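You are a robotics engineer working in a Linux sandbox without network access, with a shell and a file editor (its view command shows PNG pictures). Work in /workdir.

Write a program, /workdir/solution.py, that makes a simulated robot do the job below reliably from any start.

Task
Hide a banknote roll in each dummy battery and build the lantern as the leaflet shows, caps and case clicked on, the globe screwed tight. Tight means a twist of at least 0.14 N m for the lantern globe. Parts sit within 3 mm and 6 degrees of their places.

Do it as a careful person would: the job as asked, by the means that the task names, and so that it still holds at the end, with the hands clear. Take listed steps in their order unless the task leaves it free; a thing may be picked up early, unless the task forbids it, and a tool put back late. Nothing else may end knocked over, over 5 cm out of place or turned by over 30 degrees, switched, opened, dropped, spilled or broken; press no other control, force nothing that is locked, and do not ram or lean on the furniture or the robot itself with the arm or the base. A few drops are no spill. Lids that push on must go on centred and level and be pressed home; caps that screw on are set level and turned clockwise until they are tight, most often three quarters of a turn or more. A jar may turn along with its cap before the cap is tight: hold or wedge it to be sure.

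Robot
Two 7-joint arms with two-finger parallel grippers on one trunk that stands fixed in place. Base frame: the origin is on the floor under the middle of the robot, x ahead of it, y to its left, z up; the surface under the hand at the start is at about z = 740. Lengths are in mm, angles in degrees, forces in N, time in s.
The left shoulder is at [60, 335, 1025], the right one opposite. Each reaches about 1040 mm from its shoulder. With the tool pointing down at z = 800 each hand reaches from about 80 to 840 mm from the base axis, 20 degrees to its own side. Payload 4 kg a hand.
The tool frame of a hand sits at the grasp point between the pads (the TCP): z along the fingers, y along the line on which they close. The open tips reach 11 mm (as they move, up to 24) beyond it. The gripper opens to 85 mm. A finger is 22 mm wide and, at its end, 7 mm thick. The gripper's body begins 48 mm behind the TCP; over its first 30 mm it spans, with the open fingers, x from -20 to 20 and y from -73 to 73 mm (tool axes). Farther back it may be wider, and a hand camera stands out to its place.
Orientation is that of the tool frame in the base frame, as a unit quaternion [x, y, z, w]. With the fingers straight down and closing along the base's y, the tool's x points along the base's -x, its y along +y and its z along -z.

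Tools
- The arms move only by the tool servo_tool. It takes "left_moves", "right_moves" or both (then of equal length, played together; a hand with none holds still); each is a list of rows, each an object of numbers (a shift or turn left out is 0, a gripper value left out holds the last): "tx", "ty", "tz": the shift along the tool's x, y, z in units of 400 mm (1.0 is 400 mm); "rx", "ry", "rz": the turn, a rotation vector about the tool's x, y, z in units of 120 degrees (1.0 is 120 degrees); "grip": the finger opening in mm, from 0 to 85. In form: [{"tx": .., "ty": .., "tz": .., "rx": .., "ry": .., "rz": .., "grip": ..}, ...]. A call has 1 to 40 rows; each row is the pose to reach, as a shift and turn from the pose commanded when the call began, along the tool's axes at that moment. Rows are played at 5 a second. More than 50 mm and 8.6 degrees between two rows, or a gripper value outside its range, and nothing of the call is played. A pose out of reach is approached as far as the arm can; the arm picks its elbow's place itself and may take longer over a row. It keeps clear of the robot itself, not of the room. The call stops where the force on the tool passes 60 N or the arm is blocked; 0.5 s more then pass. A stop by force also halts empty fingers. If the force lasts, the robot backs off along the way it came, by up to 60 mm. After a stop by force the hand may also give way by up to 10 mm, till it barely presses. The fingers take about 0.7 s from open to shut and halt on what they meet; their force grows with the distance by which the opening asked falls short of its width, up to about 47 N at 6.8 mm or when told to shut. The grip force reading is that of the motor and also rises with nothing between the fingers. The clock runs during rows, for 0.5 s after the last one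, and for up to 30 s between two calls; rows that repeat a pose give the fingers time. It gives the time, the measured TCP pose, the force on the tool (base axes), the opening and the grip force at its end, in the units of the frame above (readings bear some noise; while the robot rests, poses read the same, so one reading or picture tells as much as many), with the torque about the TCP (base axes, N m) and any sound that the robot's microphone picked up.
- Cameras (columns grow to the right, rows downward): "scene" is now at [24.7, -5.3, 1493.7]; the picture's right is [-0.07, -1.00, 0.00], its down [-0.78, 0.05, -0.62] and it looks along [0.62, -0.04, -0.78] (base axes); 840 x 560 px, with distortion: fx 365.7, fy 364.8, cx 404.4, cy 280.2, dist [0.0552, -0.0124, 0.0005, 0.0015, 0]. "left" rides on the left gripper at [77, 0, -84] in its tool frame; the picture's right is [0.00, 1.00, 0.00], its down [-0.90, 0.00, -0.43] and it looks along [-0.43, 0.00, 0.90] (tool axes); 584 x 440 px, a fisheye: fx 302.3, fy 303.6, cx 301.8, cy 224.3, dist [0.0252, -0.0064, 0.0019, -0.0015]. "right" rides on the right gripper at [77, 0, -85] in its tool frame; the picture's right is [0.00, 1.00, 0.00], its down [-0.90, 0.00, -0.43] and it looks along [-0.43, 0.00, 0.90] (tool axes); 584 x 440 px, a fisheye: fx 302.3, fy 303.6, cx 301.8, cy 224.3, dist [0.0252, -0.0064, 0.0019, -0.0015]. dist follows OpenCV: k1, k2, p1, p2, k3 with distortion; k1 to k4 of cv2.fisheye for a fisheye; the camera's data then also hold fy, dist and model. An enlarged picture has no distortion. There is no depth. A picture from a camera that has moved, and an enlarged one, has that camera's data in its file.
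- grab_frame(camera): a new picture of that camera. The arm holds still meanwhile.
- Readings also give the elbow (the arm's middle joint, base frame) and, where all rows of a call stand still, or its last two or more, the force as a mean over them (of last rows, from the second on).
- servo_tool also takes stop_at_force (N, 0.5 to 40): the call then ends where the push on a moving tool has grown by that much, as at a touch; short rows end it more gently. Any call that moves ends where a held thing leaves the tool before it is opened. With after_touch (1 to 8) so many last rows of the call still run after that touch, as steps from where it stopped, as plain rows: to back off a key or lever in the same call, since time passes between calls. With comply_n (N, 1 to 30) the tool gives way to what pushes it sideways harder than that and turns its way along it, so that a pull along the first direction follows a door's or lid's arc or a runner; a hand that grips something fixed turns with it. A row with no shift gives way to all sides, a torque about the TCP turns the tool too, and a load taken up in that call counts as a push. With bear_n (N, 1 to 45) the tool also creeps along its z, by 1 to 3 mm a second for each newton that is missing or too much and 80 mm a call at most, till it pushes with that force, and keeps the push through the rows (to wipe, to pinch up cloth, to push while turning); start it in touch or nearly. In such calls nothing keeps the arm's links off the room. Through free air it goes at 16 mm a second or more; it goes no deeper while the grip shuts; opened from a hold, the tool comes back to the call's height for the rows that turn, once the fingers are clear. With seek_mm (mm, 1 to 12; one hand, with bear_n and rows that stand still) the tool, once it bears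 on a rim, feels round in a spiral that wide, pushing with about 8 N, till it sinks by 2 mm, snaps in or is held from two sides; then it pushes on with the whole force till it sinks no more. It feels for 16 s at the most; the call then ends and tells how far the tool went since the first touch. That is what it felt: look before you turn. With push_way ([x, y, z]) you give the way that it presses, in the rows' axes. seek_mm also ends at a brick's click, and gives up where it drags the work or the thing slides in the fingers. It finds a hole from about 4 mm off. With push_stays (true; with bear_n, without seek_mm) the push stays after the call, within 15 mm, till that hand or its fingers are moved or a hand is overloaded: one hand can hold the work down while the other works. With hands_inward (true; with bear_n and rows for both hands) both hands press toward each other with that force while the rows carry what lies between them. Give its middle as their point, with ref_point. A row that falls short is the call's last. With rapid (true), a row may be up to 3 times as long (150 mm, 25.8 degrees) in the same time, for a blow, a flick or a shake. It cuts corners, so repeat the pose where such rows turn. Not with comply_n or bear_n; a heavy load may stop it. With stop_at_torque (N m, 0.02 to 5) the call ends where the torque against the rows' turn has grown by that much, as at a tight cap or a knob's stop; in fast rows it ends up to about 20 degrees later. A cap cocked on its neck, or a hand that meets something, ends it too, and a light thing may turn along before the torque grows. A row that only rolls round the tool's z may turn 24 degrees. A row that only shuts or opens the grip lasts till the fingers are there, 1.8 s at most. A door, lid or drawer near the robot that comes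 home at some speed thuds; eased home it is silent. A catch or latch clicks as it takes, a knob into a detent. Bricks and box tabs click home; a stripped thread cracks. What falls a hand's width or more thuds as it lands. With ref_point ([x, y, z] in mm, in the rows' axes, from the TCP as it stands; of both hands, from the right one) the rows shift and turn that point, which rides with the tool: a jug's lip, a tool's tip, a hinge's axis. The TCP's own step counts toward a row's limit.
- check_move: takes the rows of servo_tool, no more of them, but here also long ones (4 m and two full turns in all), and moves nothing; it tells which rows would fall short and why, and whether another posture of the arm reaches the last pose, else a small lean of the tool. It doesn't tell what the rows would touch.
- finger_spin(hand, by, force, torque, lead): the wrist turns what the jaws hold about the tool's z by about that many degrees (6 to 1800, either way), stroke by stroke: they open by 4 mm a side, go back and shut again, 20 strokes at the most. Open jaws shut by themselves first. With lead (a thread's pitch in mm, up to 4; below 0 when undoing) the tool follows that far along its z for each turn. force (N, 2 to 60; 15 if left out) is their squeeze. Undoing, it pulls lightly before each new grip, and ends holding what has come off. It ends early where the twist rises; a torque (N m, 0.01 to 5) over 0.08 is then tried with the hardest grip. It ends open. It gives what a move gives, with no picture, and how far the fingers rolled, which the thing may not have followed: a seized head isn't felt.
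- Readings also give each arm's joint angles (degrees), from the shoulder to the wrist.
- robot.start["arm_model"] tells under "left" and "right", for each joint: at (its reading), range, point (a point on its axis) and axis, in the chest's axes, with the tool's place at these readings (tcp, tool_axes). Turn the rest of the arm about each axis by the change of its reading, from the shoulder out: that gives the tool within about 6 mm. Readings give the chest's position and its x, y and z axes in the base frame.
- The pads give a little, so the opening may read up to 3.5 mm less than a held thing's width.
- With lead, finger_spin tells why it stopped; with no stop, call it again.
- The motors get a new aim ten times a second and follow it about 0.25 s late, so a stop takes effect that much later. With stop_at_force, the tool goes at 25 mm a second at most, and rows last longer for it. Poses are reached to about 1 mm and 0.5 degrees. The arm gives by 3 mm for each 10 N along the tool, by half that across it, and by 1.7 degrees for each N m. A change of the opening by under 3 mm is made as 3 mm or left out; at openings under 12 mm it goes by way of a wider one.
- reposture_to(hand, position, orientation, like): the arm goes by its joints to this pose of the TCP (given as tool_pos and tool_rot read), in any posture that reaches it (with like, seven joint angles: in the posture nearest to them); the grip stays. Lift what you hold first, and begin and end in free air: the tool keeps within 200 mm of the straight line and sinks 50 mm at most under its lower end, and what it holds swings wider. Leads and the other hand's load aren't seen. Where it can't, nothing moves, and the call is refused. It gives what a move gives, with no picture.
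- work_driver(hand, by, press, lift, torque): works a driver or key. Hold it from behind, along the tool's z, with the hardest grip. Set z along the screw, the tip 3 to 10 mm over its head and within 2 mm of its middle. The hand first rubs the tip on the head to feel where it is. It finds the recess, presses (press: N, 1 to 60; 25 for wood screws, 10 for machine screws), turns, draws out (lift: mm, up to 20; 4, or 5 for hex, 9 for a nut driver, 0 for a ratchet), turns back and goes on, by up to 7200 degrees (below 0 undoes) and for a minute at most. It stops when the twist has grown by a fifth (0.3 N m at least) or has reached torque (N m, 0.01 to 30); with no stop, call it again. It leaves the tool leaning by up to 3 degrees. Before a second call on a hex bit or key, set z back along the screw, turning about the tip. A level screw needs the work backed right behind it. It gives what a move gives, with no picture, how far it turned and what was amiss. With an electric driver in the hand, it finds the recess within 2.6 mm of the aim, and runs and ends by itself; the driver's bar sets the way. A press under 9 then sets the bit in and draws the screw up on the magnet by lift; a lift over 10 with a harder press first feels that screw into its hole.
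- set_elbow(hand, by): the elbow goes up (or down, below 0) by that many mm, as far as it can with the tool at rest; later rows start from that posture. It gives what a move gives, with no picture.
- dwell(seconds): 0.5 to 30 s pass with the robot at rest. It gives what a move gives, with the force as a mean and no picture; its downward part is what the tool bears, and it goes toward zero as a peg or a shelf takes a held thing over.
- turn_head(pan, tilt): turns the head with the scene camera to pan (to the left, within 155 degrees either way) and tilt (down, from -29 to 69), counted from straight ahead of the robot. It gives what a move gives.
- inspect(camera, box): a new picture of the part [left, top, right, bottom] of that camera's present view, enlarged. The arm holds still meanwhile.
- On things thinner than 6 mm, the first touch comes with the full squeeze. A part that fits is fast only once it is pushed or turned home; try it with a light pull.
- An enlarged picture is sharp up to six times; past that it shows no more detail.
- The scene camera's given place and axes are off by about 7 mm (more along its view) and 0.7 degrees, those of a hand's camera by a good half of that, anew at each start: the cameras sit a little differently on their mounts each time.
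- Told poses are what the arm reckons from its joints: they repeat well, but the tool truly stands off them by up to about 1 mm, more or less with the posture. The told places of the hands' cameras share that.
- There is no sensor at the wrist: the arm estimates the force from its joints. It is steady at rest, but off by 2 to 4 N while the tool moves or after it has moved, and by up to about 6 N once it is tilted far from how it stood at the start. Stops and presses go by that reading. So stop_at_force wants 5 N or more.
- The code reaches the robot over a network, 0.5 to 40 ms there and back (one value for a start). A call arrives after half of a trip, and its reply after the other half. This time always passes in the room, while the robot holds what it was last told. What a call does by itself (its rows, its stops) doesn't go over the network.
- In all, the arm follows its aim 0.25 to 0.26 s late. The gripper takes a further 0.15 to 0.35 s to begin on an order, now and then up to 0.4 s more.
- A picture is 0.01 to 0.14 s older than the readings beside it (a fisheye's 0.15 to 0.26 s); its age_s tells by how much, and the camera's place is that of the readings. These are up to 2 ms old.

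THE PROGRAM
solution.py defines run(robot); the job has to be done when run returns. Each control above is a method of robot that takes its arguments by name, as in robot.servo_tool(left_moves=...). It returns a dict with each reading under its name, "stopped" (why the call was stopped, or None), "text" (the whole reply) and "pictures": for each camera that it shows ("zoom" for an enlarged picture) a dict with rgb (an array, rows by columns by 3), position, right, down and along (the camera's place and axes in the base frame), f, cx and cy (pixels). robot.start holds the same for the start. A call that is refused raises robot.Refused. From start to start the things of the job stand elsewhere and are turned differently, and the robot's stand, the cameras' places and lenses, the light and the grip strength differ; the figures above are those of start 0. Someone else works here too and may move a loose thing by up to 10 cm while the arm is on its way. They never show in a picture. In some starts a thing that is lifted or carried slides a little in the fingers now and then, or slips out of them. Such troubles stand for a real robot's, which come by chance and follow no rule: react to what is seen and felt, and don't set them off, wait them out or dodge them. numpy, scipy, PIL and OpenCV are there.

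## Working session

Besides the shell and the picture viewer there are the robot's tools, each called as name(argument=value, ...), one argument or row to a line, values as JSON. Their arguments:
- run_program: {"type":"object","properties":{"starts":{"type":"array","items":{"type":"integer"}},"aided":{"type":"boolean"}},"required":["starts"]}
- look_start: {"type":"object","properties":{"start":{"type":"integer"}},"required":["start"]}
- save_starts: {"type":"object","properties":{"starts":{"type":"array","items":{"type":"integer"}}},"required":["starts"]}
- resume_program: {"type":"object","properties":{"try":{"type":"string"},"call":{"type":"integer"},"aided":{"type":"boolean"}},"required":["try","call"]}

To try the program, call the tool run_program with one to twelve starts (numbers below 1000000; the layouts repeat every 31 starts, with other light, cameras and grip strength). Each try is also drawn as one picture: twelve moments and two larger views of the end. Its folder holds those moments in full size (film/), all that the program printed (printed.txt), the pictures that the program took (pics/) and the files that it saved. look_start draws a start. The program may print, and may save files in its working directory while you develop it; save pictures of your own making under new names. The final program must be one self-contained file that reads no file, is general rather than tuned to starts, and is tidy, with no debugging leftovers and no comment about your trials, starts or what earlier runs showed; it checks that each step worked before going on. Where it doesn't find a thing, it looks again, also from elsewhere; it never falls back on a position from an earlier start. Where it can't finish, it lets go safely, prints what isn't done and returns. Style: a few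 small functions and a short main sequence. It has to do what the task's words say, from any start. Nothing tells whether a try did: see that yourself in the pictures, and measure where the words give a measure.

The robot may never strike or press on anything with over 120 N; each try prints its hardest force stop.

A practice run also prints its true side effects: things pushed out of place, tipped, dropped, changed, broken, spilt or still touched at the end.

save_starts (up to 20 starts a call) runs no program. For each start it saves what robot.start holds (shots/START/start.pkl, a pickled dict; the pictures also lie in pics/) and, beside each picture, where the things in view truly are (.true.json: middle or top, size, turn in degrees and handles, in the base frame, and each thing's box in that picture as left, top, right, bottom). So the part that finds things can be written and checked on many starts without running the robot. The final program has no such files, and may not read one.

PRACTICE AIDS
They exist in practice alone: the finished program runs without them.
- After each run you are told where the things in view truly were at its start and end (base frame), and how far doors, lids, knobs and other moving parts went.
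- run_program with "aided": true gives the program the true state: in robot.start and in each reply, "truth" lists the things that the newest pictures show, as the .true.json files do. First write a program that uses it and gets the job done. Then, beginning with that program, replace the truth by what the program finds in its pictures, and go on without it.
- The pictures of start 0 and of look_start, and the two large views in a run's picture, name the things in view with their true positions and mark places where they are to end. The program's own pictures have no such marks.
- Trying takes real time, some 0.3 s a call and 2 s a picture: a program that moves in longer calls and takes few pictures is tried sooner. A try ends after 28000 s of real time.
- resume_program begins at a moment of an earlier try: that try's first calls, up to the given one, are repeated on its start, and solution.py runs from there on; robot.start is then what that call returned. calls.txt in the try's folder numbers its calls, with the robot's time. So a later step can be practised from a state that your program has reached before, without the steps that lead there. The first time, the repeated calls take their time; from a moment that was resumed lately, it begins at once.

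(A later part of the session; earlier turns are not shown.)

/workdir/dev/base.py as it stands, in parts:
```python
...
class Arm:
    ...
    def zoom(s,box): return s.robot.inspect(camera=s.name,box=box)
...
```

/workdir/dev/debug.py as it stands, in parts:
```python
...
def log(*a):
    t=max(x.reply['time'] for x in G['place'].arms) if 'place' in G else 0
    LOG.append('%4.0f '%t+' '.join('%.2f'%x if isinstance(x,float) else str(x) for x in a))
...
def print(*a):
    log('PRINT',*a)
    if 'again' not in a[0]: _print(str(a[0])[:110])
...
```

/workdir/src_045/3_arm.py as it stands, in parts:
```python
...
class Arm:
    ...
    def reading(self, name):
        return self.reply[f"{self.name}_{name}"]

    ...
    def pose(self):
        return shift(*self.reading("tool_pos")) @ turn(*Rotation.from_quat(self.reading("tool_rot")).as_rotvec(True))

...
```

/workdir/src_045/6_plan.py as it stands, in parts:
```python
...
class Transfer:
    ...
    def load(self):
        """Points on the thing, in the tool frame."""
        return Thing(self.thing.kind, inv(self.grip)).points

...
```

View /workdir/runs/045_start188/film.png

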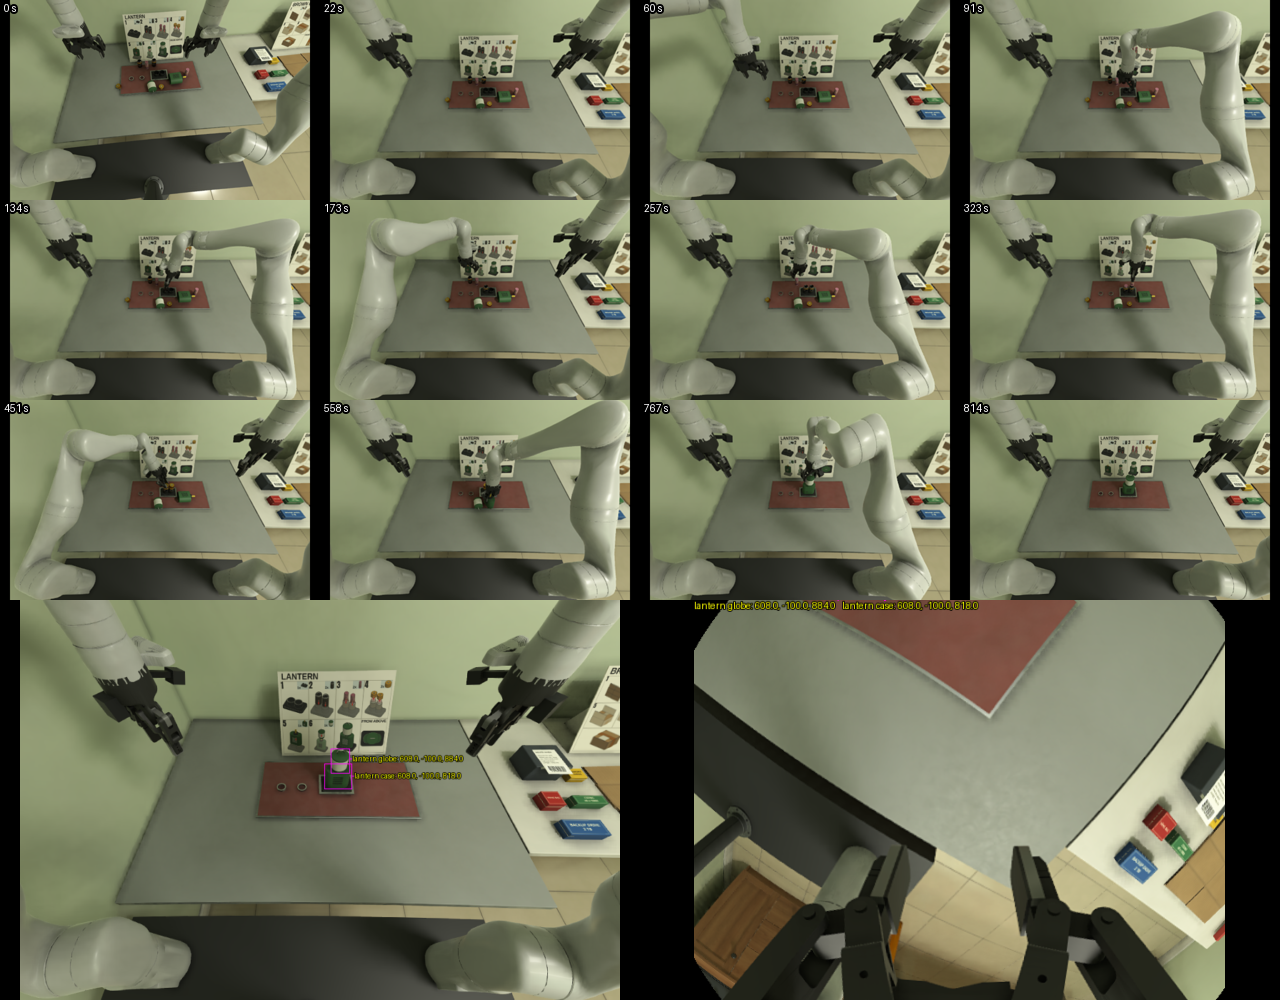

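run_program(
  starts=[20,21,22,23,24,25],
)

```text
start 20: the program ran to its end; ended at 942 s after 622 calls; force stops 0; side effects: none; picture: runs/046_start20/film.png
truly, at the start (base frame, mm): dummy battery middle [656.0, 213.0, 777.0], turned 83.0 degrees; pink banknote roll middle [569.0, 141.0, 780.0], turned 87.0 degrees; dummy battery middle [709.0, 114.0, 777.0], turned -89.0 degrees; pink banknote roll middle [686.0, 60.0, 780.0], turned 174.0 degrees; battery cap middle [492.0, 200.0, 759.0], turned -172.0 degrees; battery cap middle [485.0, 314.0, 759.0], turned 20.0 degrees; lantern case middle [563.0, -165.0, 771.0], turned -156.0 degrees; lantern globe middle [478.0, 20.0, 776.0], turned -176.0 degrees; lantern foot middle [608.0, 50.0, 765.0], turned -90.0 degrees; red parts board middle [598.0, 50.0, 748.0], turned -90.0 degrees; lantern leaflet middle [847.0, 97.0, 873.0], turned -90.0 degrees
truly, at the end (base frame, mm): dummy battery middle [609.0, 31.0, 789.0], turned 75.0 degrees; pink banknote roll middle [609.0, 31.0, 795.0], turned 86.0 degrees; dummy battery middle [608.0, 70.0, 789.0], turned -101.0 degrees; pink banknote roll middle [608.0, 69.0, 795.0], turned 167.0 degrees; battery cap middle [608.0, 70.0, 823.0], turned -178.0 degrees; battery cap middle [609.0, 31.0, 823.0], turned -17.0 degrees; lantern case middle [608.0, 50.0, 818.0], turned -90.0 degrees; lantern globe middle [608.0, 50.0, 884.0], turned 93.0 degrees
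Trying again: the cap does not go down.
Trying again: a hand cannot get to its goal.
The lantern is built.

start 21: the program ran to its end; ended at 701 s after 532 calls; force stops 0; side effects: lantern globe is still touched; picture: runs/046_start21/film.png
truly, at the start (base frame, mm): dummy battery middle [650.0, 209.0, 777.0], turned 137.0 degrees; pink banknote roll middle [621.0, 89.0, 780.0], turned -32.0 degrees; dummy battery middle [706.0, 39.0, 777.0], turned -21.0 degrees; pink banknote roll middle [684.0, 119.0, 780.0], turned -176.0 degrees; battery cap middle [488.0, 94.0, 759.0], turned -68.0 degrees; battery cap middle [719.0, 254.0, 759.0], turned 159.0 degrees; lantern case middle [670.0, -219.0, 771.0], turned -4.0 degrees; lantern globe middle [471.0, -12.0, 775.0], turned -140.0 degrees; lantern foot middle [608.0, 0.0, 765.0], turned -90.0 degrees; red parts board middle [598.0, 0.0, 748.0], turned -90.0 degrees
truly, at the end (base frame, mm): dummy battery middle [609.0, -19.0, 789.0], turned 145.0 degrees; pink banknote roll middle [608.0, 18.0, 795.0], turned -12.0 degrees; dummy battery middle [609.0, 19.0, 789.0], turned -34.0 degrees; pink banknote roll middle [609.0, -20.0, 795.0], turned -175.0 degrees; battery cap middle [609.0, 19.0, 823.0], turned -75.0 degrees; battery cap middle [609.0, -19.0, 823.0], turned 115.0 degrees; lantern case middle [609.0, 0.0, 818.0], turned 90.0 degrees; lantern globe middle [183.0, 341.0, 762.0], turned -23.0 degrees
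Trying again: the battery has moved.
Trying again: a place is out of reach.
Trying again: a place is out of reach.
Trying again: a place is out of reach.
Trying again: a place is out of reach.
Stopped: a place is out of reach. Not fitted: globe.

start 22: the program ran to its end; ended at 996 s after 752 calls; force stops 0; side effects: none; picture: runs/046_start22/film.png
truly, at the start (base frame, mm): dummy battery middle [744.0, 179.0, 777.0], turned 92.0 degrees; pink banknote roll middle [643.0, -191.0, 780.0], turned -13.0 degrees; dummy battery middle [739.0, 62.0, 777.0], turned 76.0 degrees; pink banknote roll middle [691.0, 191.0, 780.0], turned -44.0 degrees; battery cap middle [511.0, 277.0, 755.0], turned 69.0 degrees; battery cap middle [526.0, 203.0, 759.0], turned -169.0 degrees; lantern case middle [632.0, -113.0, 771.0], turned 166.0 degrees; lantern globe middle [552.0, -241.0, 776.0], turned 69.0 degrees; lantern foot middle [658.0, 0.0, 765.0], turned -90.0 degrees; red parts board middle [648.0, 0.0, 748.0], turned -90.0 degrees
truly, at the end (base frame, mm): dummy battery middle [658.0, -19.0, 789.0], turned 21.0 degrees; pink banknote roll middle [658.0, -19.0, 795.0], turned 6.0 degrees; pink banknote roll middle [658.0, 21.0, 795.0], turned -28.0 degrees; battery cap middle [658.0, -19.0, 823.0], turned 176.0 degrees; battery cap middle [658.0, 20.0, 823.0], turned -166.0 degrees; lantern case middle [658.0, 0.0, 819.0], turned -90.0 degrees; lantern globe middle [658.0, 0.0, 892.0], turned 56.0 degrees
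Trying again: a place is out of reach.
Trying again: a hand cannot get to its goal.
Trying again: a hand cannot get to its goal.
Trying again: a place is out of reach.
Trying again: a place is out of reach.
Trying again: a place is out of reach.
Stopped: a place is out of reach. Not fitted: globe.

start 23: the program ran to its end; ended at 825 s after 523 calls; force stops 0; side effects: none; picture: runs/046_start23/film.png
truly, at the start (base frame, mm): dummy battery middle [599.0, 108.0, 777.0], turned -4.0 degrees; pink banknote roll middle [690.0, -130.0, 780.0], turned -140.0 degrees; dummy battery middle [702.0, 167.0, 777.0], turned 156.0 degrees; pink banknote roll middle [694.0, -64.0, 780.0], turned -110.0 degrees; battery cap middle [491.0, 227.0, 759.0], turned -75.0 degrees; battery cap middle [530.0, -126.0, 759.0], turned 165.0 degrees; lantern case middle [693.0, -259.0, 771.0], turned 52.0 degrees; lantern globe middle [531.0, -276.0, 776.0], turned 159.0 degrees; lantern foot middle [608.0, -50.0, 765.0], turned -90.0 degrees; red parts board middle [598.0, -50.0, 748.0], turned -90.0 degrees
truly, at the end (base frame, mm): dummy battery middle [608.0, -30.0, 789.0], turned -17.0 degrees; pink banknote roll middle [609.0, -29.0, 795.0], turned -152.0 degrees; dummy battery middle [608.0, -69.0, 789.0], turned 150.0 degrees; pink banknote roll middle [609.0, -69.0, 795.0], turned -108.0 degrees; battery cap middle [608.0, -30.0, 823.0], turned -90.0 degrees; battery cap middle [608.0, -69.0, 823.0], turned -170.0 degrees; lantern case middle [608.0, -49.0, 818.0], turned -90.0 degrees; lantern globe middle [608.0, -49.0, 884.0], turned 91.0 degrees
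The lantern is built.

start 24: the program ran to its end; ended at 929 s after 602 calls; force stops 0; side effects: none; picture: runs/046_start24/film.png
truly, at the start (base frame, mm): dummy battery middle [722.0, 55.0, 777.0], turned -102.0 degrees; pink banknote roll middle [741.0, -54.0, 780.0], turned -14.0 degrees; dummy battery middle [700.0, 143.0, 777.0], turned 154.0 degrees; pink banknote roll middle [626.0, 101.0, 780.0], turned 141.0 degrees; battery cap middle [574.0, -52.0, 759.0], turned -179.0 degrees; battery cap middle [591.0, 181.0, 759.0], turned -139.0 degrees; lantern case middle [669.0, -151.0, 771.0], turned 169.0 degrees; lantern globe middle [552.0, -232.0, 776.0], turned 17.0 degrees; lantern foot middle [658.0, -50.0, 765.0], turned -90.0 degrees; red parts board middle [648.0, -50.0, 748.0], turned -90.0 degrees
truly, at the end (base frame, mm): dummy battery middle [658.0, -30.0, 789.0], turned -116.0 degrees; dummy battery middle [658.0, -69.0, 789.0], turned 148.0 degrees; pink banknote roll middle [657.0, -29.0, 795.0], turned 137.0 degrees; battery cap middle [658.0, -69.0, 823.0], turned -133.0 degrees; battery cap middle [658.0, -30.0, 823.0], turned 173.0 degrees; lantern case middle [658.0, -50.0, 818.0], turned -91.0 degrees; lantern globe middle [658.0, -50.0, 884.0], turned 89.0 degrees
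The lantern is built.

start 25: the program ran to its end; ended at 900 s after 596 calls; force stops 0; side effects: none; picture: runs/046_start25/film.png
truly, at the start (base frame, mm): dummy battery middle [696.0, 16.0, 777.0], turned 147.0 degrees; pink banknote roll middle [618.0, 12.0, 780.0], turned 134.0 degrees; dummy battery middle [707.0, 107.0, 777.0], turned -42.0 degrees; pink banknote roll middle [609.0, 67.0, 780.0], turned -137.0 degrees; battery cap middle [486.0, -113.0, 759.0], turned 66.0 degrees; battery cap middle [489.0, -185.0, 759.0], turned -151.0 degrees; lantern case middle [615.0, -226.0, 771.0], turned -58.0 degrees; lantern globe middle [483.0, 26.0, 776.0], turned -99.0 degrees; lantern foot middle [608.0, -100.0, 765.0], turned -90.0 degrees; red parts board middle [598.0, -100.0, 748.0], turned -90.0 degrees
truly, at the end (base frame, mm): dummy battery middle [608.0, -80.0, 789.0], turned 160.0 degrees; pink banknote roll middle [609.0, -80.0, 795.0], turned 123.0 degrees; dummy battery middle [609.0, -119.0, 789.0], turned -87.0 degrees; pink banknote roll middle [609.0, -118.0, 795.0], turned -138.0 degrees; battery cap middle [609.0, -119.0, 823.0], turned 59.0 degrees; battery cap middle [608.0, -80.0, 823.0], turned -158.0 degrees; lantern case middle [608.0, -100.0, 818.0], turned -89.0 degrees; lantern globe middle [608.0, -100.0, 884.0], turned -87.0 degrees
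The lantern is built.
```

```bash
cd /workdir; ls runs/046_start21 runs/046_start22; tail -5 runs/046_start21/calls.txt | cut -c1-300; ls runs/046_start21/pics | tail -22 | tr '\n' ' '
```

```text
runs/046_start21:
calls.txt
film
film.png
pics
printed.txt
solution.py

runs/046_start22:
calls.txt
film
film.png
pics
printed.txt
solution.py
528 698.5 s inspect
529 699.5 s inspect
530 700.0 s inspect
531 701.0 s inspect
532 701.5 s inspect
541_zoom.json 541_zoom.png 573_zoom.json 573_zoom.png 574_zoom.json 574_zoom.png 575_zoom.json 575_zoom.png 576_zoom.json 576_zoom.png 577_zoom.json 577_zoom.png 578_zoom.json 578_zoom.png 579_zoom.json 579_zoom.png 580_zoom.json 580_zoom.png 581_zoom.json 581_zoom.png 582_zoom.json 582_zoom.png 
```

View /workdir/runs/046_start21/film.png

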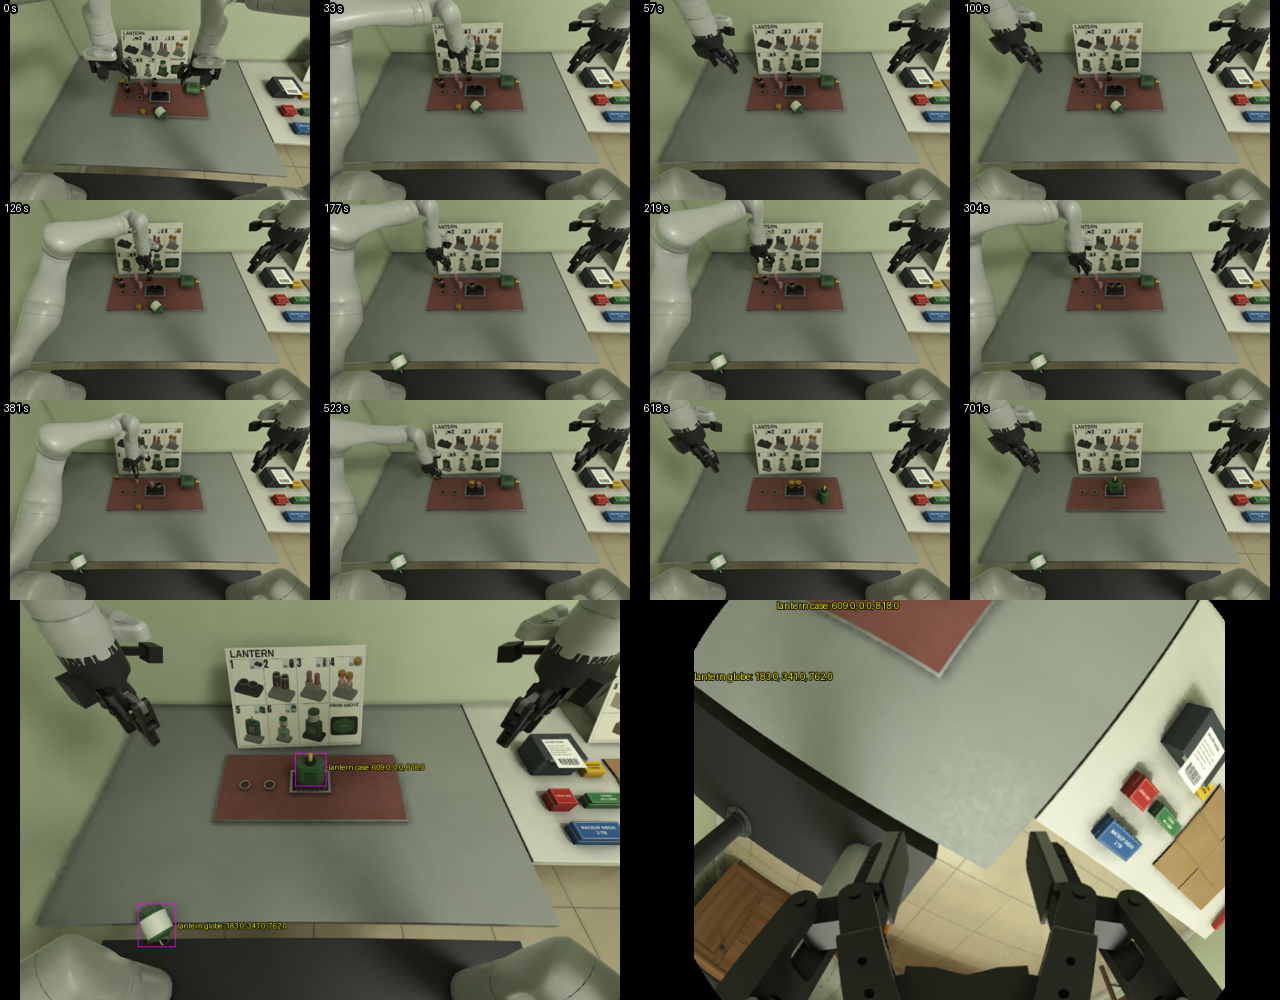

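View /workdir/runs/046_start22/film.png

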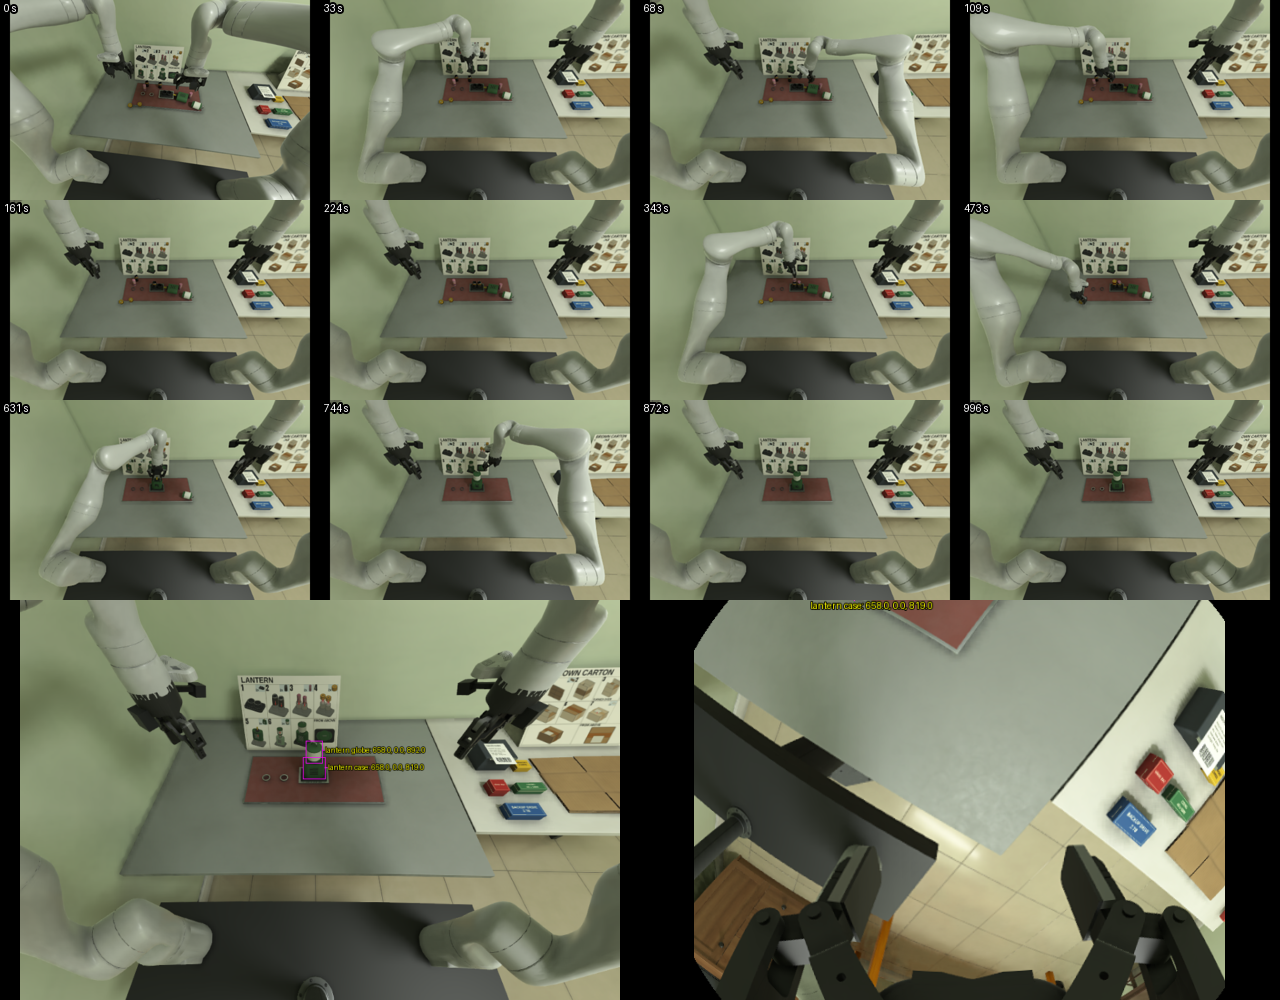

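```bash
cd /workdir && awk '$2>115 && $2<180' runs/046_start21/calls.txt | awk '{printf "%s:%s:%s ",$1,$2,$4}'; echo; ls runs/046_start21/pics | grep png | tr '\n' ' '; cat mont.py; cat runs/046_start21/pics/573_zoom.json | tr -d ' \n' | cut -c1-600
```

```text
94:115.4:servo_tool 95:115.4:inspect 96:115.5:check_move 97:117.8:servo_tool 98:119.1:servo_tool 99:119.8:servo_tool 100:119.8:inspect 101:122.5:servo_tool 102:122.5:check_move 103:124.2:servo_tool 104:126.1:servo_tool 105:126.8:servo_tool 106:126.8:inspect 107:129.3:servo_tool 108:130.0:servo_tool 109:131.3:servo_tool 110:131.3:check_move 111:133.7:servo_tool 112:135.0:servo_tool 113:135.7:servo_tool 114:139.2:servo_tool 115:140.3:servo_tool 116:140.4:check_move 117:142.5:servo_tool 118:144.2:servo_tool 119:144.9:servo_tool 120:146.2:servo_tool 121:148.4:servo_tool 122:149.1:servo_tool 123:150.2:servo_tool 124:150.3:check_move 125:153.1:servo_tool 126:155.0:servo_tool 127:156.5:servo_tool 128:157.6:servo_tool 129:158.3:servo_tool 130:158.3:inspect 131:162.6:inspect 132:165.3:servo_tool 133:165.4:check_move 134:166.9:servo_tool 135:168.3:servo_tool 136:169.7:servo_tool 137:171.2:servo_tool 138:172.3:servo_tool 139:173.0:servo_tool 140:173.0:inspect 141:173.1:check_move 142:174.9:servo_tool 143:176.8:servo_tool 144:177.5:servo_tool 145:177.6:inspect 146:177.6:check_move 147:179.5:servo_tool 
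000_left.png 000_right.png 000_scene.png 001_left.png 002_right.png 010_scene.png 011_zoom.png 012_zoom.png 013_zoom.png 024_zoom.png 025_zoom.png 031_zoom.png 037_zoom.png 041_zoom.png 047_zoom.png 053_zoom.png 065_zoom.png 066_zoom.png 071_zoom.png 075_zoom.png 080_zoom.png 084_zoom.png 089_zoom.png 094_zoom.png 106_zoom.png 112_zoom.png 118_zoom.png 125_zoom.png 153_zoom.png 154_zoom.png 164_zoom.png 170_zoom.png 176_zoom.png 185_zoom.png 196_zoom.png 197_zoom.png 207_zoom.png 213_zoom.png 218_zoom.png 227_zoom.png 257_zoom.png 258_zoom.png 267_zoom.png 272_zoom.png 277_zoom.png 285_zoom.png 311_zoom.png 312_zoom.png 321_zoom.png 327_zoom.png 333_zoom.png 340_zoom.png 368_zoom.png 369_zoom.png 378_zoom.png 383_zoom.png 388_zoom.png 395_zoom.png 424_zoom.png 425_zoom.png 435_zoom.png 440_zoom.png 446_zoom.png 454_zoom.png 489_zoom.png 490_zoom.png 496_zoom.png 500_zoom.png 504_zoom.png 509_zoom.png 522_zoom.png 523_zoom.png 528_zoom.png 532_zoom.png 536_zoom.png 541_zoom.png 573_zoom.png 574_zoom.png 575_zoom.png 576_zoom.png 577_zoom.png 578_zoom.png 579_zoom.png 580_zoom.png 581_zoom.png 582_zoom.png import sys,cv2,numpy as np
# mont.py cols height files...
cols=int(sys.argv[1]);H=int(sys.argv[2])
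ims=[]
for f in sys.argv[3:]:
    i=cv2.imread(f); i=cv2.resize(i,None,fx=H/i.shape[0],fy=H/i.shape[0],interpolation=cv2.INTER_AREA)
    cv2.putText(i,f.split('/')[-1][:-4],(3,14),0,.45,(0,255,255),1); ims.append(i)
rows=[np.hstack(ims[i:i+cols]) for i in range(0,len(ims),cols)]
W=max(r.shape[1] for r in rows)
cv2.imwrite('pics/m.png',np.vstack([np.pad(r,((0,0),(0,W-r.shape[1]),(0,0))) for r in rows]))
{"position":[20.8,-0.0,1488.7],"right":[-0.0005,-1.0,0.0],"down":[-0.819,0.0004,-0.5738],"along":[0.5738,-0.0003,-0.819],"f":1047.2,"cx":422.8,"cy":313.4,"age_s":0.032}
```

```bash
cd /workdir && python3 - <<'E'
import cv2,json,numpy as np,glob
P=np.array([471,-12,775.]); ims=[]
for f in sorted(glob.glob('runs/046_start21/pics/*zoom.png')):
    n=int(f.split('/')[-1][:3])
    if n>160: continue
    j=json.load(open(f[:-3]+'json')); im=cv2.imread(f)
    d=P-j['position']; z=d@j['along']; u=j['cx']+j['f']*(d@j['right'])/z; v=j['cy']+j['f']*(d@j['down'])/z
    if j['position'][2]<1400: continue
    r=j['f']*70/z; s=120/r
    c=cv2.warpAffine(im,np.array([[s,0,120-s*u],[0,s,120-s*v]]),(240,240)); cv2.putText(c,str(n),(3,14),0,.5,(0,255,255)); cv2.drawMarker(c,(120,120),(255,0,255),0,8); ims.append(c)
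cv2.imwrite('pics/m.png',np.hstack([ims[i] for i in (0,2,3,5,7,8) if i<len(ims)])); print(len(ims))
E
```

```text
6
```

View /workdir/pics/m.png

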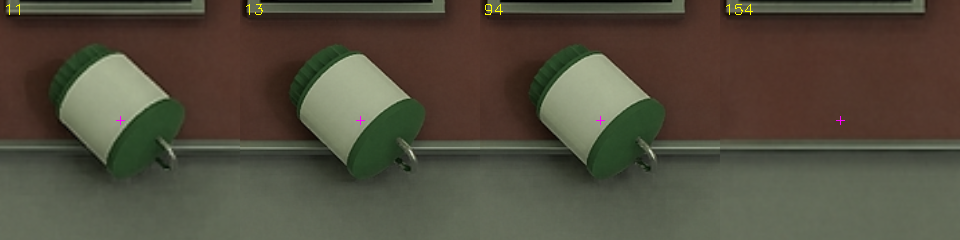

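```bash
cd /workdir && cat > solution.py <<'E'
import numpy as np
def run(robot):
    out=[]
    for i in range(16):
        r=robot.grab_frame(camera='scene')
        g=[q for q in r['truth'] if q['name'].endswith('globe')]
        out.append('%d:%s'%(i*15,np.round(g[0]['centre'],1) if g else None))
        robot.dwell(seconds=15)
    print(' '.join(out))
    raise SystemExit('experiment only')
E
```

```text
(no output)
```

run_program(
  starts=[21,52],
  aided=true,
)

```text
start 21: the program crashed; ended at 249 s after 32 calls; force stops 0; side effects: none; picture: runs/047_start21/film.png
truly, at the start (base frame, mm): dummy battery middle [650.0, 209.0, 777.0], turned 137.0 degrees; pink banknote roll middle [621.0, 89.0, 780.0], turned -32.0 degrees; dummy battery middle [706.0, 39.0, 777.0], turned -21.0 degrees; pink banknote roll middle [684.0, 119.0, 780.0], turned -176.0 degrees; battery cap middle [488.0, 94.0, 759.0], turned -68.0 degrees; battery cap middle [719.0, 254.0, 759.0], turned 159.0 degrees; lantern case middle [670.0, -219.0, 771.0], turned -4.0 degrees; lantern globe middle [471.0, -12.0, 775.0], turned -140.0 degrees; lantern foot middle [608.0, 0.0, 765.0], turned -90.0 degrees; red parts board middle [598.0, 0.0, 748.0], turned -90.0 degrees
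truly, at the end (base frame, mm): dummy battery middle [650.0, 209.0, 777.0], turned 137.0 degrees; pink banknote roll middle [621.0, 89.0, 780.0], turned -32.0 degrees; dummy battery middle [706.0, 39.0, 777.0], turned -21.0 degrees; pink banknote roll middle [684.0, 119.0, 780.0], turned -176.0 degrees; battery cap middle [488.0, 94.0, 759.0], turned -68.0 degrees; battery cap middle [719.0, 254.0, 759.0], turned 159.0 degrees; lantern case middle [670.0, -219.0, 771.0], turned -4.0 degrees; lantern globe middle [471.0, -12.0, 775.0], turned -140.0 degrees; lantern foot middle [608.0, 0.0, 765.0], turned -90.0 degrees; red parts board middle [598.0, 0.0, 748.0], turned -90.0 degrees
0:[471. -12. 775.] 15:[471. -12. 775.] 30:[471. -12. 775.] 45:[471. -12. 775.] 60:[471. -12. 775.] 75:[471. -12. 775.] 90:[471. -12. 775.] 105:[471. -12. 775.] 120:[471. -12. 775.] 135:[471. -12. 775.] 150:[471. -12. 775.] 165:[471. -12. 775.] 180:[471. -12. 775.] 195:[471. -12. 775.] 210:[471. -12. 775.] 225:[471. -12. 775.]
experiment only

start 52: the program crashed; ended at 250 s after 32 calls; force stops 0; side effects: none; picture: runs/047_start52/film.png
truly, at the start (base frame, mm): dummy battery middle [650.0, 209.0, 777.0], turned 137.0 degrees; pink banknote roll middle [621.0, 89.0, 780.0], turned -32.0 degrees; dummy battery middle [706.0, 39.0, 777.0], turned -21.0 degrees; pink banknote roll middle [684.0, 119.0, 780.0], turned -176.0 degrees; battery cap middle [488.0, 94.0, 759.0], turned -68.0 degrees; battery cap middle [719.0, 254.0, 759.0], turned 159.0 degrees; lantern case middle [670.0, -219.0, 771.0], turned -4.0 degrees; lantern globe middle [471.0, -12.0, 775.0], turned -140.0 degrees; lantern foot middle [608.0, 0.0, 765.0], turned -90.0 degrees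; red parts board middle [598.0, 0.0, 748.0], turned -90.0 degrees
truly, at the end (base frame, mm): dummy battery middle [650.0, 209.0, 777.0], turned 137.0 degrees; pink banknote roll middle [621.0, 89.0, 780.0], turned -32.0 degrees; dummy battery middle [706.0, 39.0, 777.0], turned -21.0 degrees; pink banknote roll middle [684.0, 119.0, 780.0], turned -176.0 degrees; battery cap middle [488.0, 94.0, 759.0], turned -68.0 degrees; battery cap middle [719.0, 254.0, 759.0], turned 159.0 degrees; lantern case middle [670.0, -219.0, 771.0], turned -4.0 degrees; lantern globe middle [471.0, -12.0, 775.0], turned -140.0 degrees; lantern foot middle [608.0, 0.0, 765.0], turned -90.0 degrees; red parts board middle [598.0, 0.0, 748.0], turned -90.0 degrees
0:[471. -12. 775.] 15:[471. -12. 775.] 30:[471. -12. 775.] 45:[471. -12. 775.] 60:[471. -12. 775.] 75:[471. -12. 775.] 90:[471. -12. 775.] 105:[471. -12. 775.] 120:[471. -12. 775.] 135:[471. -12. 775.] 150:[471. -12. 775.] 165:[471. -12. 775.] 180:[471. -12. 775.] 195:[471. -12. 775.] 210:[471. -12. 775.] 225:[471. -12. 775.]
experiment only
```

```bash
cd /workdir && cat > dev/watch.py <<'E'

_call2=Arm.call
def _w(s,c,**k):
    _call2(s,c,**k)
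    if s.reply['time']>95:
        r=s.robot.grab_frame(camera='scene'); g=[q for q in r['truth'] if q['name'].endswith('globe')]
        log('W #%d'%s.robot.n,s.name,c,[x for x in k if 'moves' not in x],s.pose[:3,3],s.pose[:3,2].round(2),s.reading('ft_force'),'GLOBE',(g[0]['centre'],g[0]['yaw'],g[0]['tilt']) if g else None)
    if len(G['place'].built)>1: raise RuntimeError('experiment only')
Arm.call=_w
_run2=run
def run(robot):
    _run2(robot); raise SystemExit('experiment only')
E
cat src/*.py dev/debug.py dev/watch.py > solution.py
```

```text
(no output)
```

run_program(
  starts=[21],
  aided=true,
)

```text
start 21: the program crashed; ended at 254 s after 295 calls; force stops 0; side effects: lantern globe is still touched; picture: runs/048_start21/film.png
truly, at the start (base frame, mm): dummy battery middle [650.0, 209.0, 777.0], turned 137.0 degrees; pink banknote roll middle [621.0, 89.0, 780.0], turned -32.0 degrees; dummy battery middle [706.0, 39.0, 777.0], turned -21.0 degrees; pink banknote roll middle [684.0, 119.0, 780.0], turned -176.0 degrees; battery cap middle [488.0, 94.0, 759.0], turned -68.0 degrees; battery cap middle [719.0, 254.0, 759.0], turned 159.0 degrees; lantern case middle [670.0, -219.0, 771.0], turned -4.0 degrees; lantern globe middle [471.0, -12.0, 775.0], turned -140.0 degrees; lantern foot middle [608.0, 0.0, 765.0], turned -90.0 degrees; red parts board middle [598.0, 0.0, 748.0], turned -90.0 degrees
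truly, at the end (base frame, mm): dummy battery middle [608.0, 19.0, 789.0], turned 129.0 degrees; pink banknote roll middle [621.0, 89.0, 780.0], turned -32.0 degrees; dummy battery middle [608.0, -19.0, 789.0], turned -17.0 degrees; pink banknote roll middle [684.0, 119.0, 780.0], turned -176.0 degrees; battery cap middle [488.0, 94.0, 759.0], turned -68.0 degrees; battery cap middle [719.0, 254.0, 759.0], turned 159.0 degrees; lantern case middle [670.0, -219.0, 771.0], turned -4.0 degrees; lantern globe middle [181.0, 373.0, 760.0], turned -65.0 degrees
                                ^^^^^^^^^^^^^^^^^^^^^^^^^^^^^^^^^^^^^
RuntimeError: experiment only

experiment only
```

```bash
cd /workdir && awk '$1>=96 && $1<=175' runs/048_start21/log.txt | sed 's/array//; s/servo_tool//; s/  */ /g' | cut -c1-170
```

```text
 100 W #82 left [] [ 430.2 299.8 1120. ] [-0. -0. -1.] [-0.7, -1.0, -0.6] GLOBE ([471.0, -12.0, 775.0], -140.0, 90)
 101 W #85 left [] [ 440.2 283.7 1106.7] [ 0. -0. -1.] [0.1, -0.3, 0.2] GLOBE ([471.0, -12.0, 775.0], -140.0, 90)
 103 W #87 left [] [ 481. 218.9 1052.6] [ 0.1 -0. -1. ] [0.1, -1.3, -1.6] GLOBE ([471.0, -12.0, 775.0], -140.0, 90)
 104 W #89 left [] [520.4 154.7 997.3] [ 0.1 -0.1 -1. ] [-0.5, -0.7, -0.6] GLOBE ([471.0, -12.0, 775.0], -140.0, 90)
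 106 W #91 left [] [571.1 75. 931.3] [ 0.2 -0.1 -1. ] [-0.3, 0.0, -0.4] GLOBE ([471.0, -12.0, 775.0], -140.0, 90)
 108 W #93 left [] [609.1 9.8 876.6] [ 0.2 -0.1 -1. ] [-0.6, -0.3, -0.5] GLOBE ([471.0, -12.0, 775.0], -140.0, 90)
 108 W #95 left [] [610.3 9.5 876.4] [ 0.2 -0.1 -1. ] [-0.1, -0.8, -0.8] GLOBE ([471.0, -12.0, 775.0], -140.0, 90)
 109 W #97 left [] [611. 10.7 876.7] [ 0.2 -0.1 -1. ] [-0.3, -0.9, -0.5] GLOBE ([471.0, -12.0, 775.0], -140.0, 90)
 112 W #101 left [] [708.2 39.5 885.9] [ 0.2 -0.1 -1. ] [-1.1, -0.8, -0.3] GLOBE ([471.0, -12.0, 775.0], -140.0, 90)
 113 W #103 left [] [708.2 39.4 886.1] [ 0.2 -0.1 -1. ] [-1.1, -0.8, -0.2] GLOBE ([471.0, -12.0, 775.0], -140.0, 90)
 114 W #105 left [] [708.5 40.1 887. ] [ 0.2 -0.1 -1. ] [-0.8, -0.6, -0.7] GLOBE ([471.0, -12.0, 775.0], -140.0, 90)
 116 W #109 left [] [685.1 140.6 880.2] [ 0.2 -0.1 -1. ] [-0.9, -0.6, -0.3] GLOBE ([471.0, -12.0, 775.0], -140.0, 90)
 117 W #111 left [] [684.1 139.6 880. ] [ 0.2 -0.1 -1. ] [-1.1, -0.1, -0.6] GLOBE ([471.0, -12.0, 775.0], -140.0, 90)
 118 W #113 left [] [685.2 140.6 880.3] [ 0.2 -0.1 -1. ] [-0.9, -0.5, -0.7] GLOBE ([471.0, -12.0, 775.0], -140.0, 90)
 118 measure battery [638.7 77.7 817.6] tilt 180 ERR [-67.3 38.7 40.6]/0 y-21 h-0 agree 0.00
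 120 W #116 left [] [685.2 140.5 880.4] [ 0.2 -0.1 -1. ] [-1.0, -0.5, -0.8] GLOBE ([471.0, -12.0, 775.0], -140.0, 90)
 122 W #119 left [] [619. 156.8 892.8] [ 0.1 -0.1 -1. ] [0.3, -0.9, -0.3] GLOBE ([471.0, -12.0, 775.0], -140.0, 90)
 123 W #121 left [] [574.7 167.9 902.2] [-0. 0. -1.] [-0.6, -1.3, -0.4] GLOBE ([471.0, -12.0, 775.0], -140.0, 90)
 124 W #123 left [] [574.9 168. 902.2] [-0. -0. -1.] [-0.5, -1.1, -0.2] GLOBE ([471.0, -12.0, 775.0], -140.0, 90)
 125 W #125 left [] [574.7 167.8 902.2] [-0. 0. -1.] [-1.0, -1.4, -0.2] GLOBE ([471.0, -12.0, 775.0], -140.0, 90)
 127 W #129 left [] [634.2 186. 896.1] [ 0. 0. -1.] [-0.8, -0.6, -0.6] GLOBE ([471.0, -12.0, 775.0], -140.0, 90)
 129 W #131 left [] [672.1 197.2 892.2] [-0. 0. -1.] [-0.2, -0.5, -0.8] GLOBE ([471.0, -12.0, 775.0], -140.0, 90)
 129 W #133 left [] [672.7 198.1 892.1] [-0. -0. -1.] [0.4, -0.9, -0.8] GLOBE ([471.0, -12.0, 775.0], -140.0, 90)
 130 W #135 left [] [672.6 198. 891.4] [ 0. -0. -1.] [0.1, -0.9, -1.2] GLOBE ([471.0, -12.0, 775.0], -140.0, 90)
 132 W #139 left [] [658.8 257.5 898.1] [ 0. 0. -1.] [-1.1, -1.4, -0.9] GLOBE ([471.0, -12.0, 775.0], -140.0, 90)
 133 W #141 left [] [650. 298. 902.6] [-0. 0. -1.] [0.0, 0.0, 0.2] GLOBE ([471.0, -12.0, 775.0], -140.0, 90)
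 134 W #143 left [] [649.7 297.9 901.8] [ 0. 0. -1.] [-0.3, -0.7, 0.9] GLOBE ([471.0, -12.0, 775.0], -140.0, 90)
 135 W #145 left [] [649.9 297.8 902.3] [-0. -0. -1.] [-0.5, -0.8, 1.3] GLOBE ([471.0, -12.0, 775.0], -140.0, 90)
 135 measure battery [649.7 209.4 777. ] tilt 0 ERR [-0.3 0.4 0. ]/0 y137 h7 agree 0.80
 135 plan left fit slant 0 yaw 127>120 [607.8 20.2 760. ] tilt 0
 138 W #148 left [] [649.9 297.5 902.1] [-0. -0. -1.] [-0.6, -1.1, 1.1] GLOBE ([471.0, -12.0, 775.0], -140.0, 90)
 139 W #151 left [] [650. 280.3 890.8] [-0. -0. -1.] [-0.9, -0.3, -0.7] GLOBE ([471.0, -12.0, 775.0], -140.0, 90)
 140 W #153 left [] [649.1 209.3 849.4] [ 0. 0. -1.] [-1.4, -0.5, -1.2] GLOBE ([471.0, -12.0, 775.0], -140.0, 90)
 142 W #155 left [] [650.1 209.3 844.1] [ 0. -0. -1.] [-1.0, -0.6, -0.5] GLOBE ([471.0, -12.0, 775.0], -140.0, 90)
 143 W #157 left [] [648.9 209.4 844.2] [-0. -0. -1.] [-0.3, -1.3, -1.0] GLOBE ([471.0, -12.0, 775.0], -140.0, 90)
 145 W #160 left ['stop_at_force'] [649.6 209.3 799. ] [ 0. -0. -1.] [-0.9, -0.9, -0.3] GLOBE ([471.0, -12.0, 775.0], -140.0, 90)
 146 W #162 left [] [650.8 209. 799.3] [-0. 0. -1.] [-0.9, -0.9, -0.7] GLOBE ([471.0, -12.0, 775.0], -140.0, 90)
 147 W #164 left [] [649.9 209.1 799.4] [-0. 0. -1.] [-0.7, -0.4, -0.4] GLOBE ([471.0, -11.0, 775.0], 135.0, 90)
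 149 W #167 left [] [641. 167.6 859. ] [-0. 0. -1.] [-1.0, 0.3, -1.4] GLOBE ([343.0, 121.0, 768.0], 122.0, 88)
 151 W #169 left [] [612.7 41.2 889.5] [ 0. 0. -1.] [-0.3, 0.2, -0.5] GLOBE ([227.0, 304.0, 768.0], 115.0, 88)
 152 W #171 left [] [607.2 20.3 847.1] [-0. -0. -1.] [-0.8, -1.0, -1.0] GLOBE ([181.0, 376.0, 761.0], -65.0, 118)
 153 W #173 left [] [608.3 20.2 846.8] [ 0. -0. -1.] [-0.9, -1.1, -1.5] GLOBE ([181.0, 376.0, 761.0], -65.0, 118)
 157 W #175 left ['stop_at_force'] [607.9 19.5 811.7] [-0. -0. -1.] [-0.6, 0.3, -0.4] GLOBE ([181.0, 375.0, 761.0], -65.0, 118)
 157 lower [ 0.1 -0.7 0.6] [-0.6, 0.3, -0.4] 33.60
 158 W #177 left [] [607.9 19.5 811.6] [-0. -0. -1.] [-0.4, 0.2, -1.1] GLOBE ([181.0, 375.0, 761.0], -65.0, 118)
 161 W #180 left [] [607.5 21. 862.7] [-0. -0. -1.] [-0.7, -0.7, 0.0] GLOBE ([181.0, 374.0, 761.0], -64.0, 117)
 162 W #182 left [] [607.5 19.8 856.1] [-0. -0. -1.] [0.0, -0.7, 0.9] GLOBE ([181.0, 374.0, 761.0], -64.0, 117)
 163 W #184 left [] [607.7 20.7 858. ] [-0. 0. -1.] [-0.1, -1.0, 0.3] GLOBE ([181.0, 374.0, 761.0], -64.0, 117)
 164 W #186 left [] [607.9 20.5 857. ] [-0. 0. -1.] [-0.3, -1.0, 0.5] GLOBE ([181.0, 374.0, 761.0], -64.0, 117)
 166 W #188 left ['stop_at_force'] [608.6 19.6 842.1] [-0. -0. -1.] [-0.1, -0.6, 1.3] GLOBE ([181.0, 374.0, 761.0], -65.0, 117)
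 166 came down [ 0.8 -0.6 -0.2] aim 842.28
 167 W #190 left [] [607.6 19.6 851.8] [-0. -0. -1.] [-0.6, -0.9, 0.1] GLOBE ([181.0, 374.0, 761.0], -65.0, 117)
 168 W #192 left [] [607.7 19.6 851.9] [-0. -0. -1.] [-0.6, -0.9, 0.2] GLOBE ([181.0, 374.0, 761.0], -65.0, 117)
 171 W #195 left [] [528.4 144.7 971.6] [ 0. -0. -1.] [-0.8, -1.2, 0.2] GLOBE ([181.0, 374.0, 760.0], -65.0, 117)
 173 W #197 left [] [ 470.1 237.5 1060.8] [ 0. 0. -1.] [-0.9, -0.4, -0.4] GLOBE ([181.0, 374.0, 760.0], -65.0, 117)
 174 W #199 left [] [ 429.8 299.6 1120.3] [-0. 0. -1.] [-1.2, -0.5, -0.6] GLOBE ([181.0, 374.0, 760.0], -65.0, 117)
```

```bash
cd /workdir
grep -v ' W #' runs/048_start21/log.txt | sed 's/  */ /g' | cut -c1-220 | head -24; cat dev/tm.py; cat dev/ed.py
```

```text
 50 cal 6 [3.2 1.7 4.4] [-0. 0.2 -0.5] [607.7 0.5 756. ] -0.01
 86 cal 6 [-0.3 2.9 -0.2] [-0.3 0.2 0.3] [607.9 0.6 756. ] -0.07
 94 spot #80 8 of 8 []
 118 measure battery [638.7 77.7 817.6] tilt 180 ERR [-67.3 38.7 40.6]/0 y-21 h-0 agree 0.00
 135 measure battery [649.7 209.4 777. ] tilt 0 ERR [-0.3 0.4 0. ]/0 y137 h7 agree 0.80
 135 plan left fit slant 0 yaw 127>120 [607.8 20.2 760. ] tilt 0
 157 lower [ 0.1 -0.7 0.6] [-0.6, 0.3, -0.4] 33.60
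 166 came down [ 0.8 -0.6 -0.2] aim 842.28
 176 spot #204 6 of 7 []
 176 spot #205 1 of 1 ['globe[169.6 372.4 768.6] tilt 90 ERR [-11.4 -1.6 8.6]/117 y-65']
 201 measure battery [705.7 39.5 777. ] tilt 0 ERR [-0.3 0.5 0. ]/0 y-21 h0 agree 0.87
 201 plan left fit slant 10 yaw 90>90 [607.8 -19. 760. ] tilt 0
 225 lower [-0.4 0.4 0.5] [-1.0, -1.3, 0.8] 33.20
 246 came down [-0.3 0.2 -0.2] aim 842.28
 254 Traceback (most recent call last):
 File "solution.py", line 1297, in run
 try: _run(Spy(robot))
 ~~~~^^^^^^^^^^^^
 File "solution.py", line 1236, in run
 persist(place, partial(install, to_do[0]))
 ~~~~~~~^^^^^^^^^^^^^^^^^^^^^^^^^^^^^^^^^^^
 File "solution.py", line 1220, in persist
 if attempt(place, setbacks):
 ~~~~~~~^^^^^^^^^^^^^^^^^
exec(open('/workdir/dev/lib.py').read())
from multiprocessing import Pool
cv2.setNumThreads(1)
R=[];seen=set()
for r in load(sys.argv[1],'measure',sys.argv[2]):
    q=true(r,r['T'][0])
    if q is None or norm(q['centre']-r['place'])>70: continue
    k=(r['run'],tuple(np.round(np.array(q['centre'])/3)))
    if k not in seen: seen.add(k); R.append(r)
def one(i):
    r=R[i]
    V=views(r); K=r['T'][0].kind; st=[s for s in STEPS if s.kind is K][0]; t=measure(Thing(K,r.get('guess',shift(*r['place'])@shift(z=-K.length/2))),V,r['bench'],[Thing(K,r['bench']@shift(0,y,st.home)) for y in st.places]); q=true(r,t)
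    bad=norm((t.middle-q['centre'])*[1,1,.6])>2.2 or min(abs(tilt(t.pose)-q['tilt']),abs(180-tilt(t.pose)-q['tilt']) if K is ROLL else 99)>6
    return '%s %s %s tilt %.0f/%d %.2f'%(r['run'],K.name,(t.middle-q['centre']).round(1),tilt(t.pose),q['tilt'],agreement(t,V)),overlay(V[0].crop(t.middle,t.kind.reach+10,220),[t]),bad
O=Pool(2).map(one,range(len(R)),1); print(len(O)); O=[o for o in O if o[2]]
for o in O: print(o[0])
if O: sheet([o[1] for o in O],6)
def sub(f,a,b):
    import glob; f=glob.glob(f'/workdir/src/{f}*')[0] if isinstance(f,int) else f
    s=open(f).read(); assert s.count(a)==1,(f,a,s.count(a)); open(f,'w').write(s.replace(a,b))
def between(f,a,b,new):
    import glob; f=glob.glob(f'/workdir/src/{f}*')[0] if isinstance(f,int) else f
    s=open(f).read(); i=s.index(a); j=s.index(b,i+1) if b else len(s); open(f,'w').write(s[:i]+new+s[j:])
```

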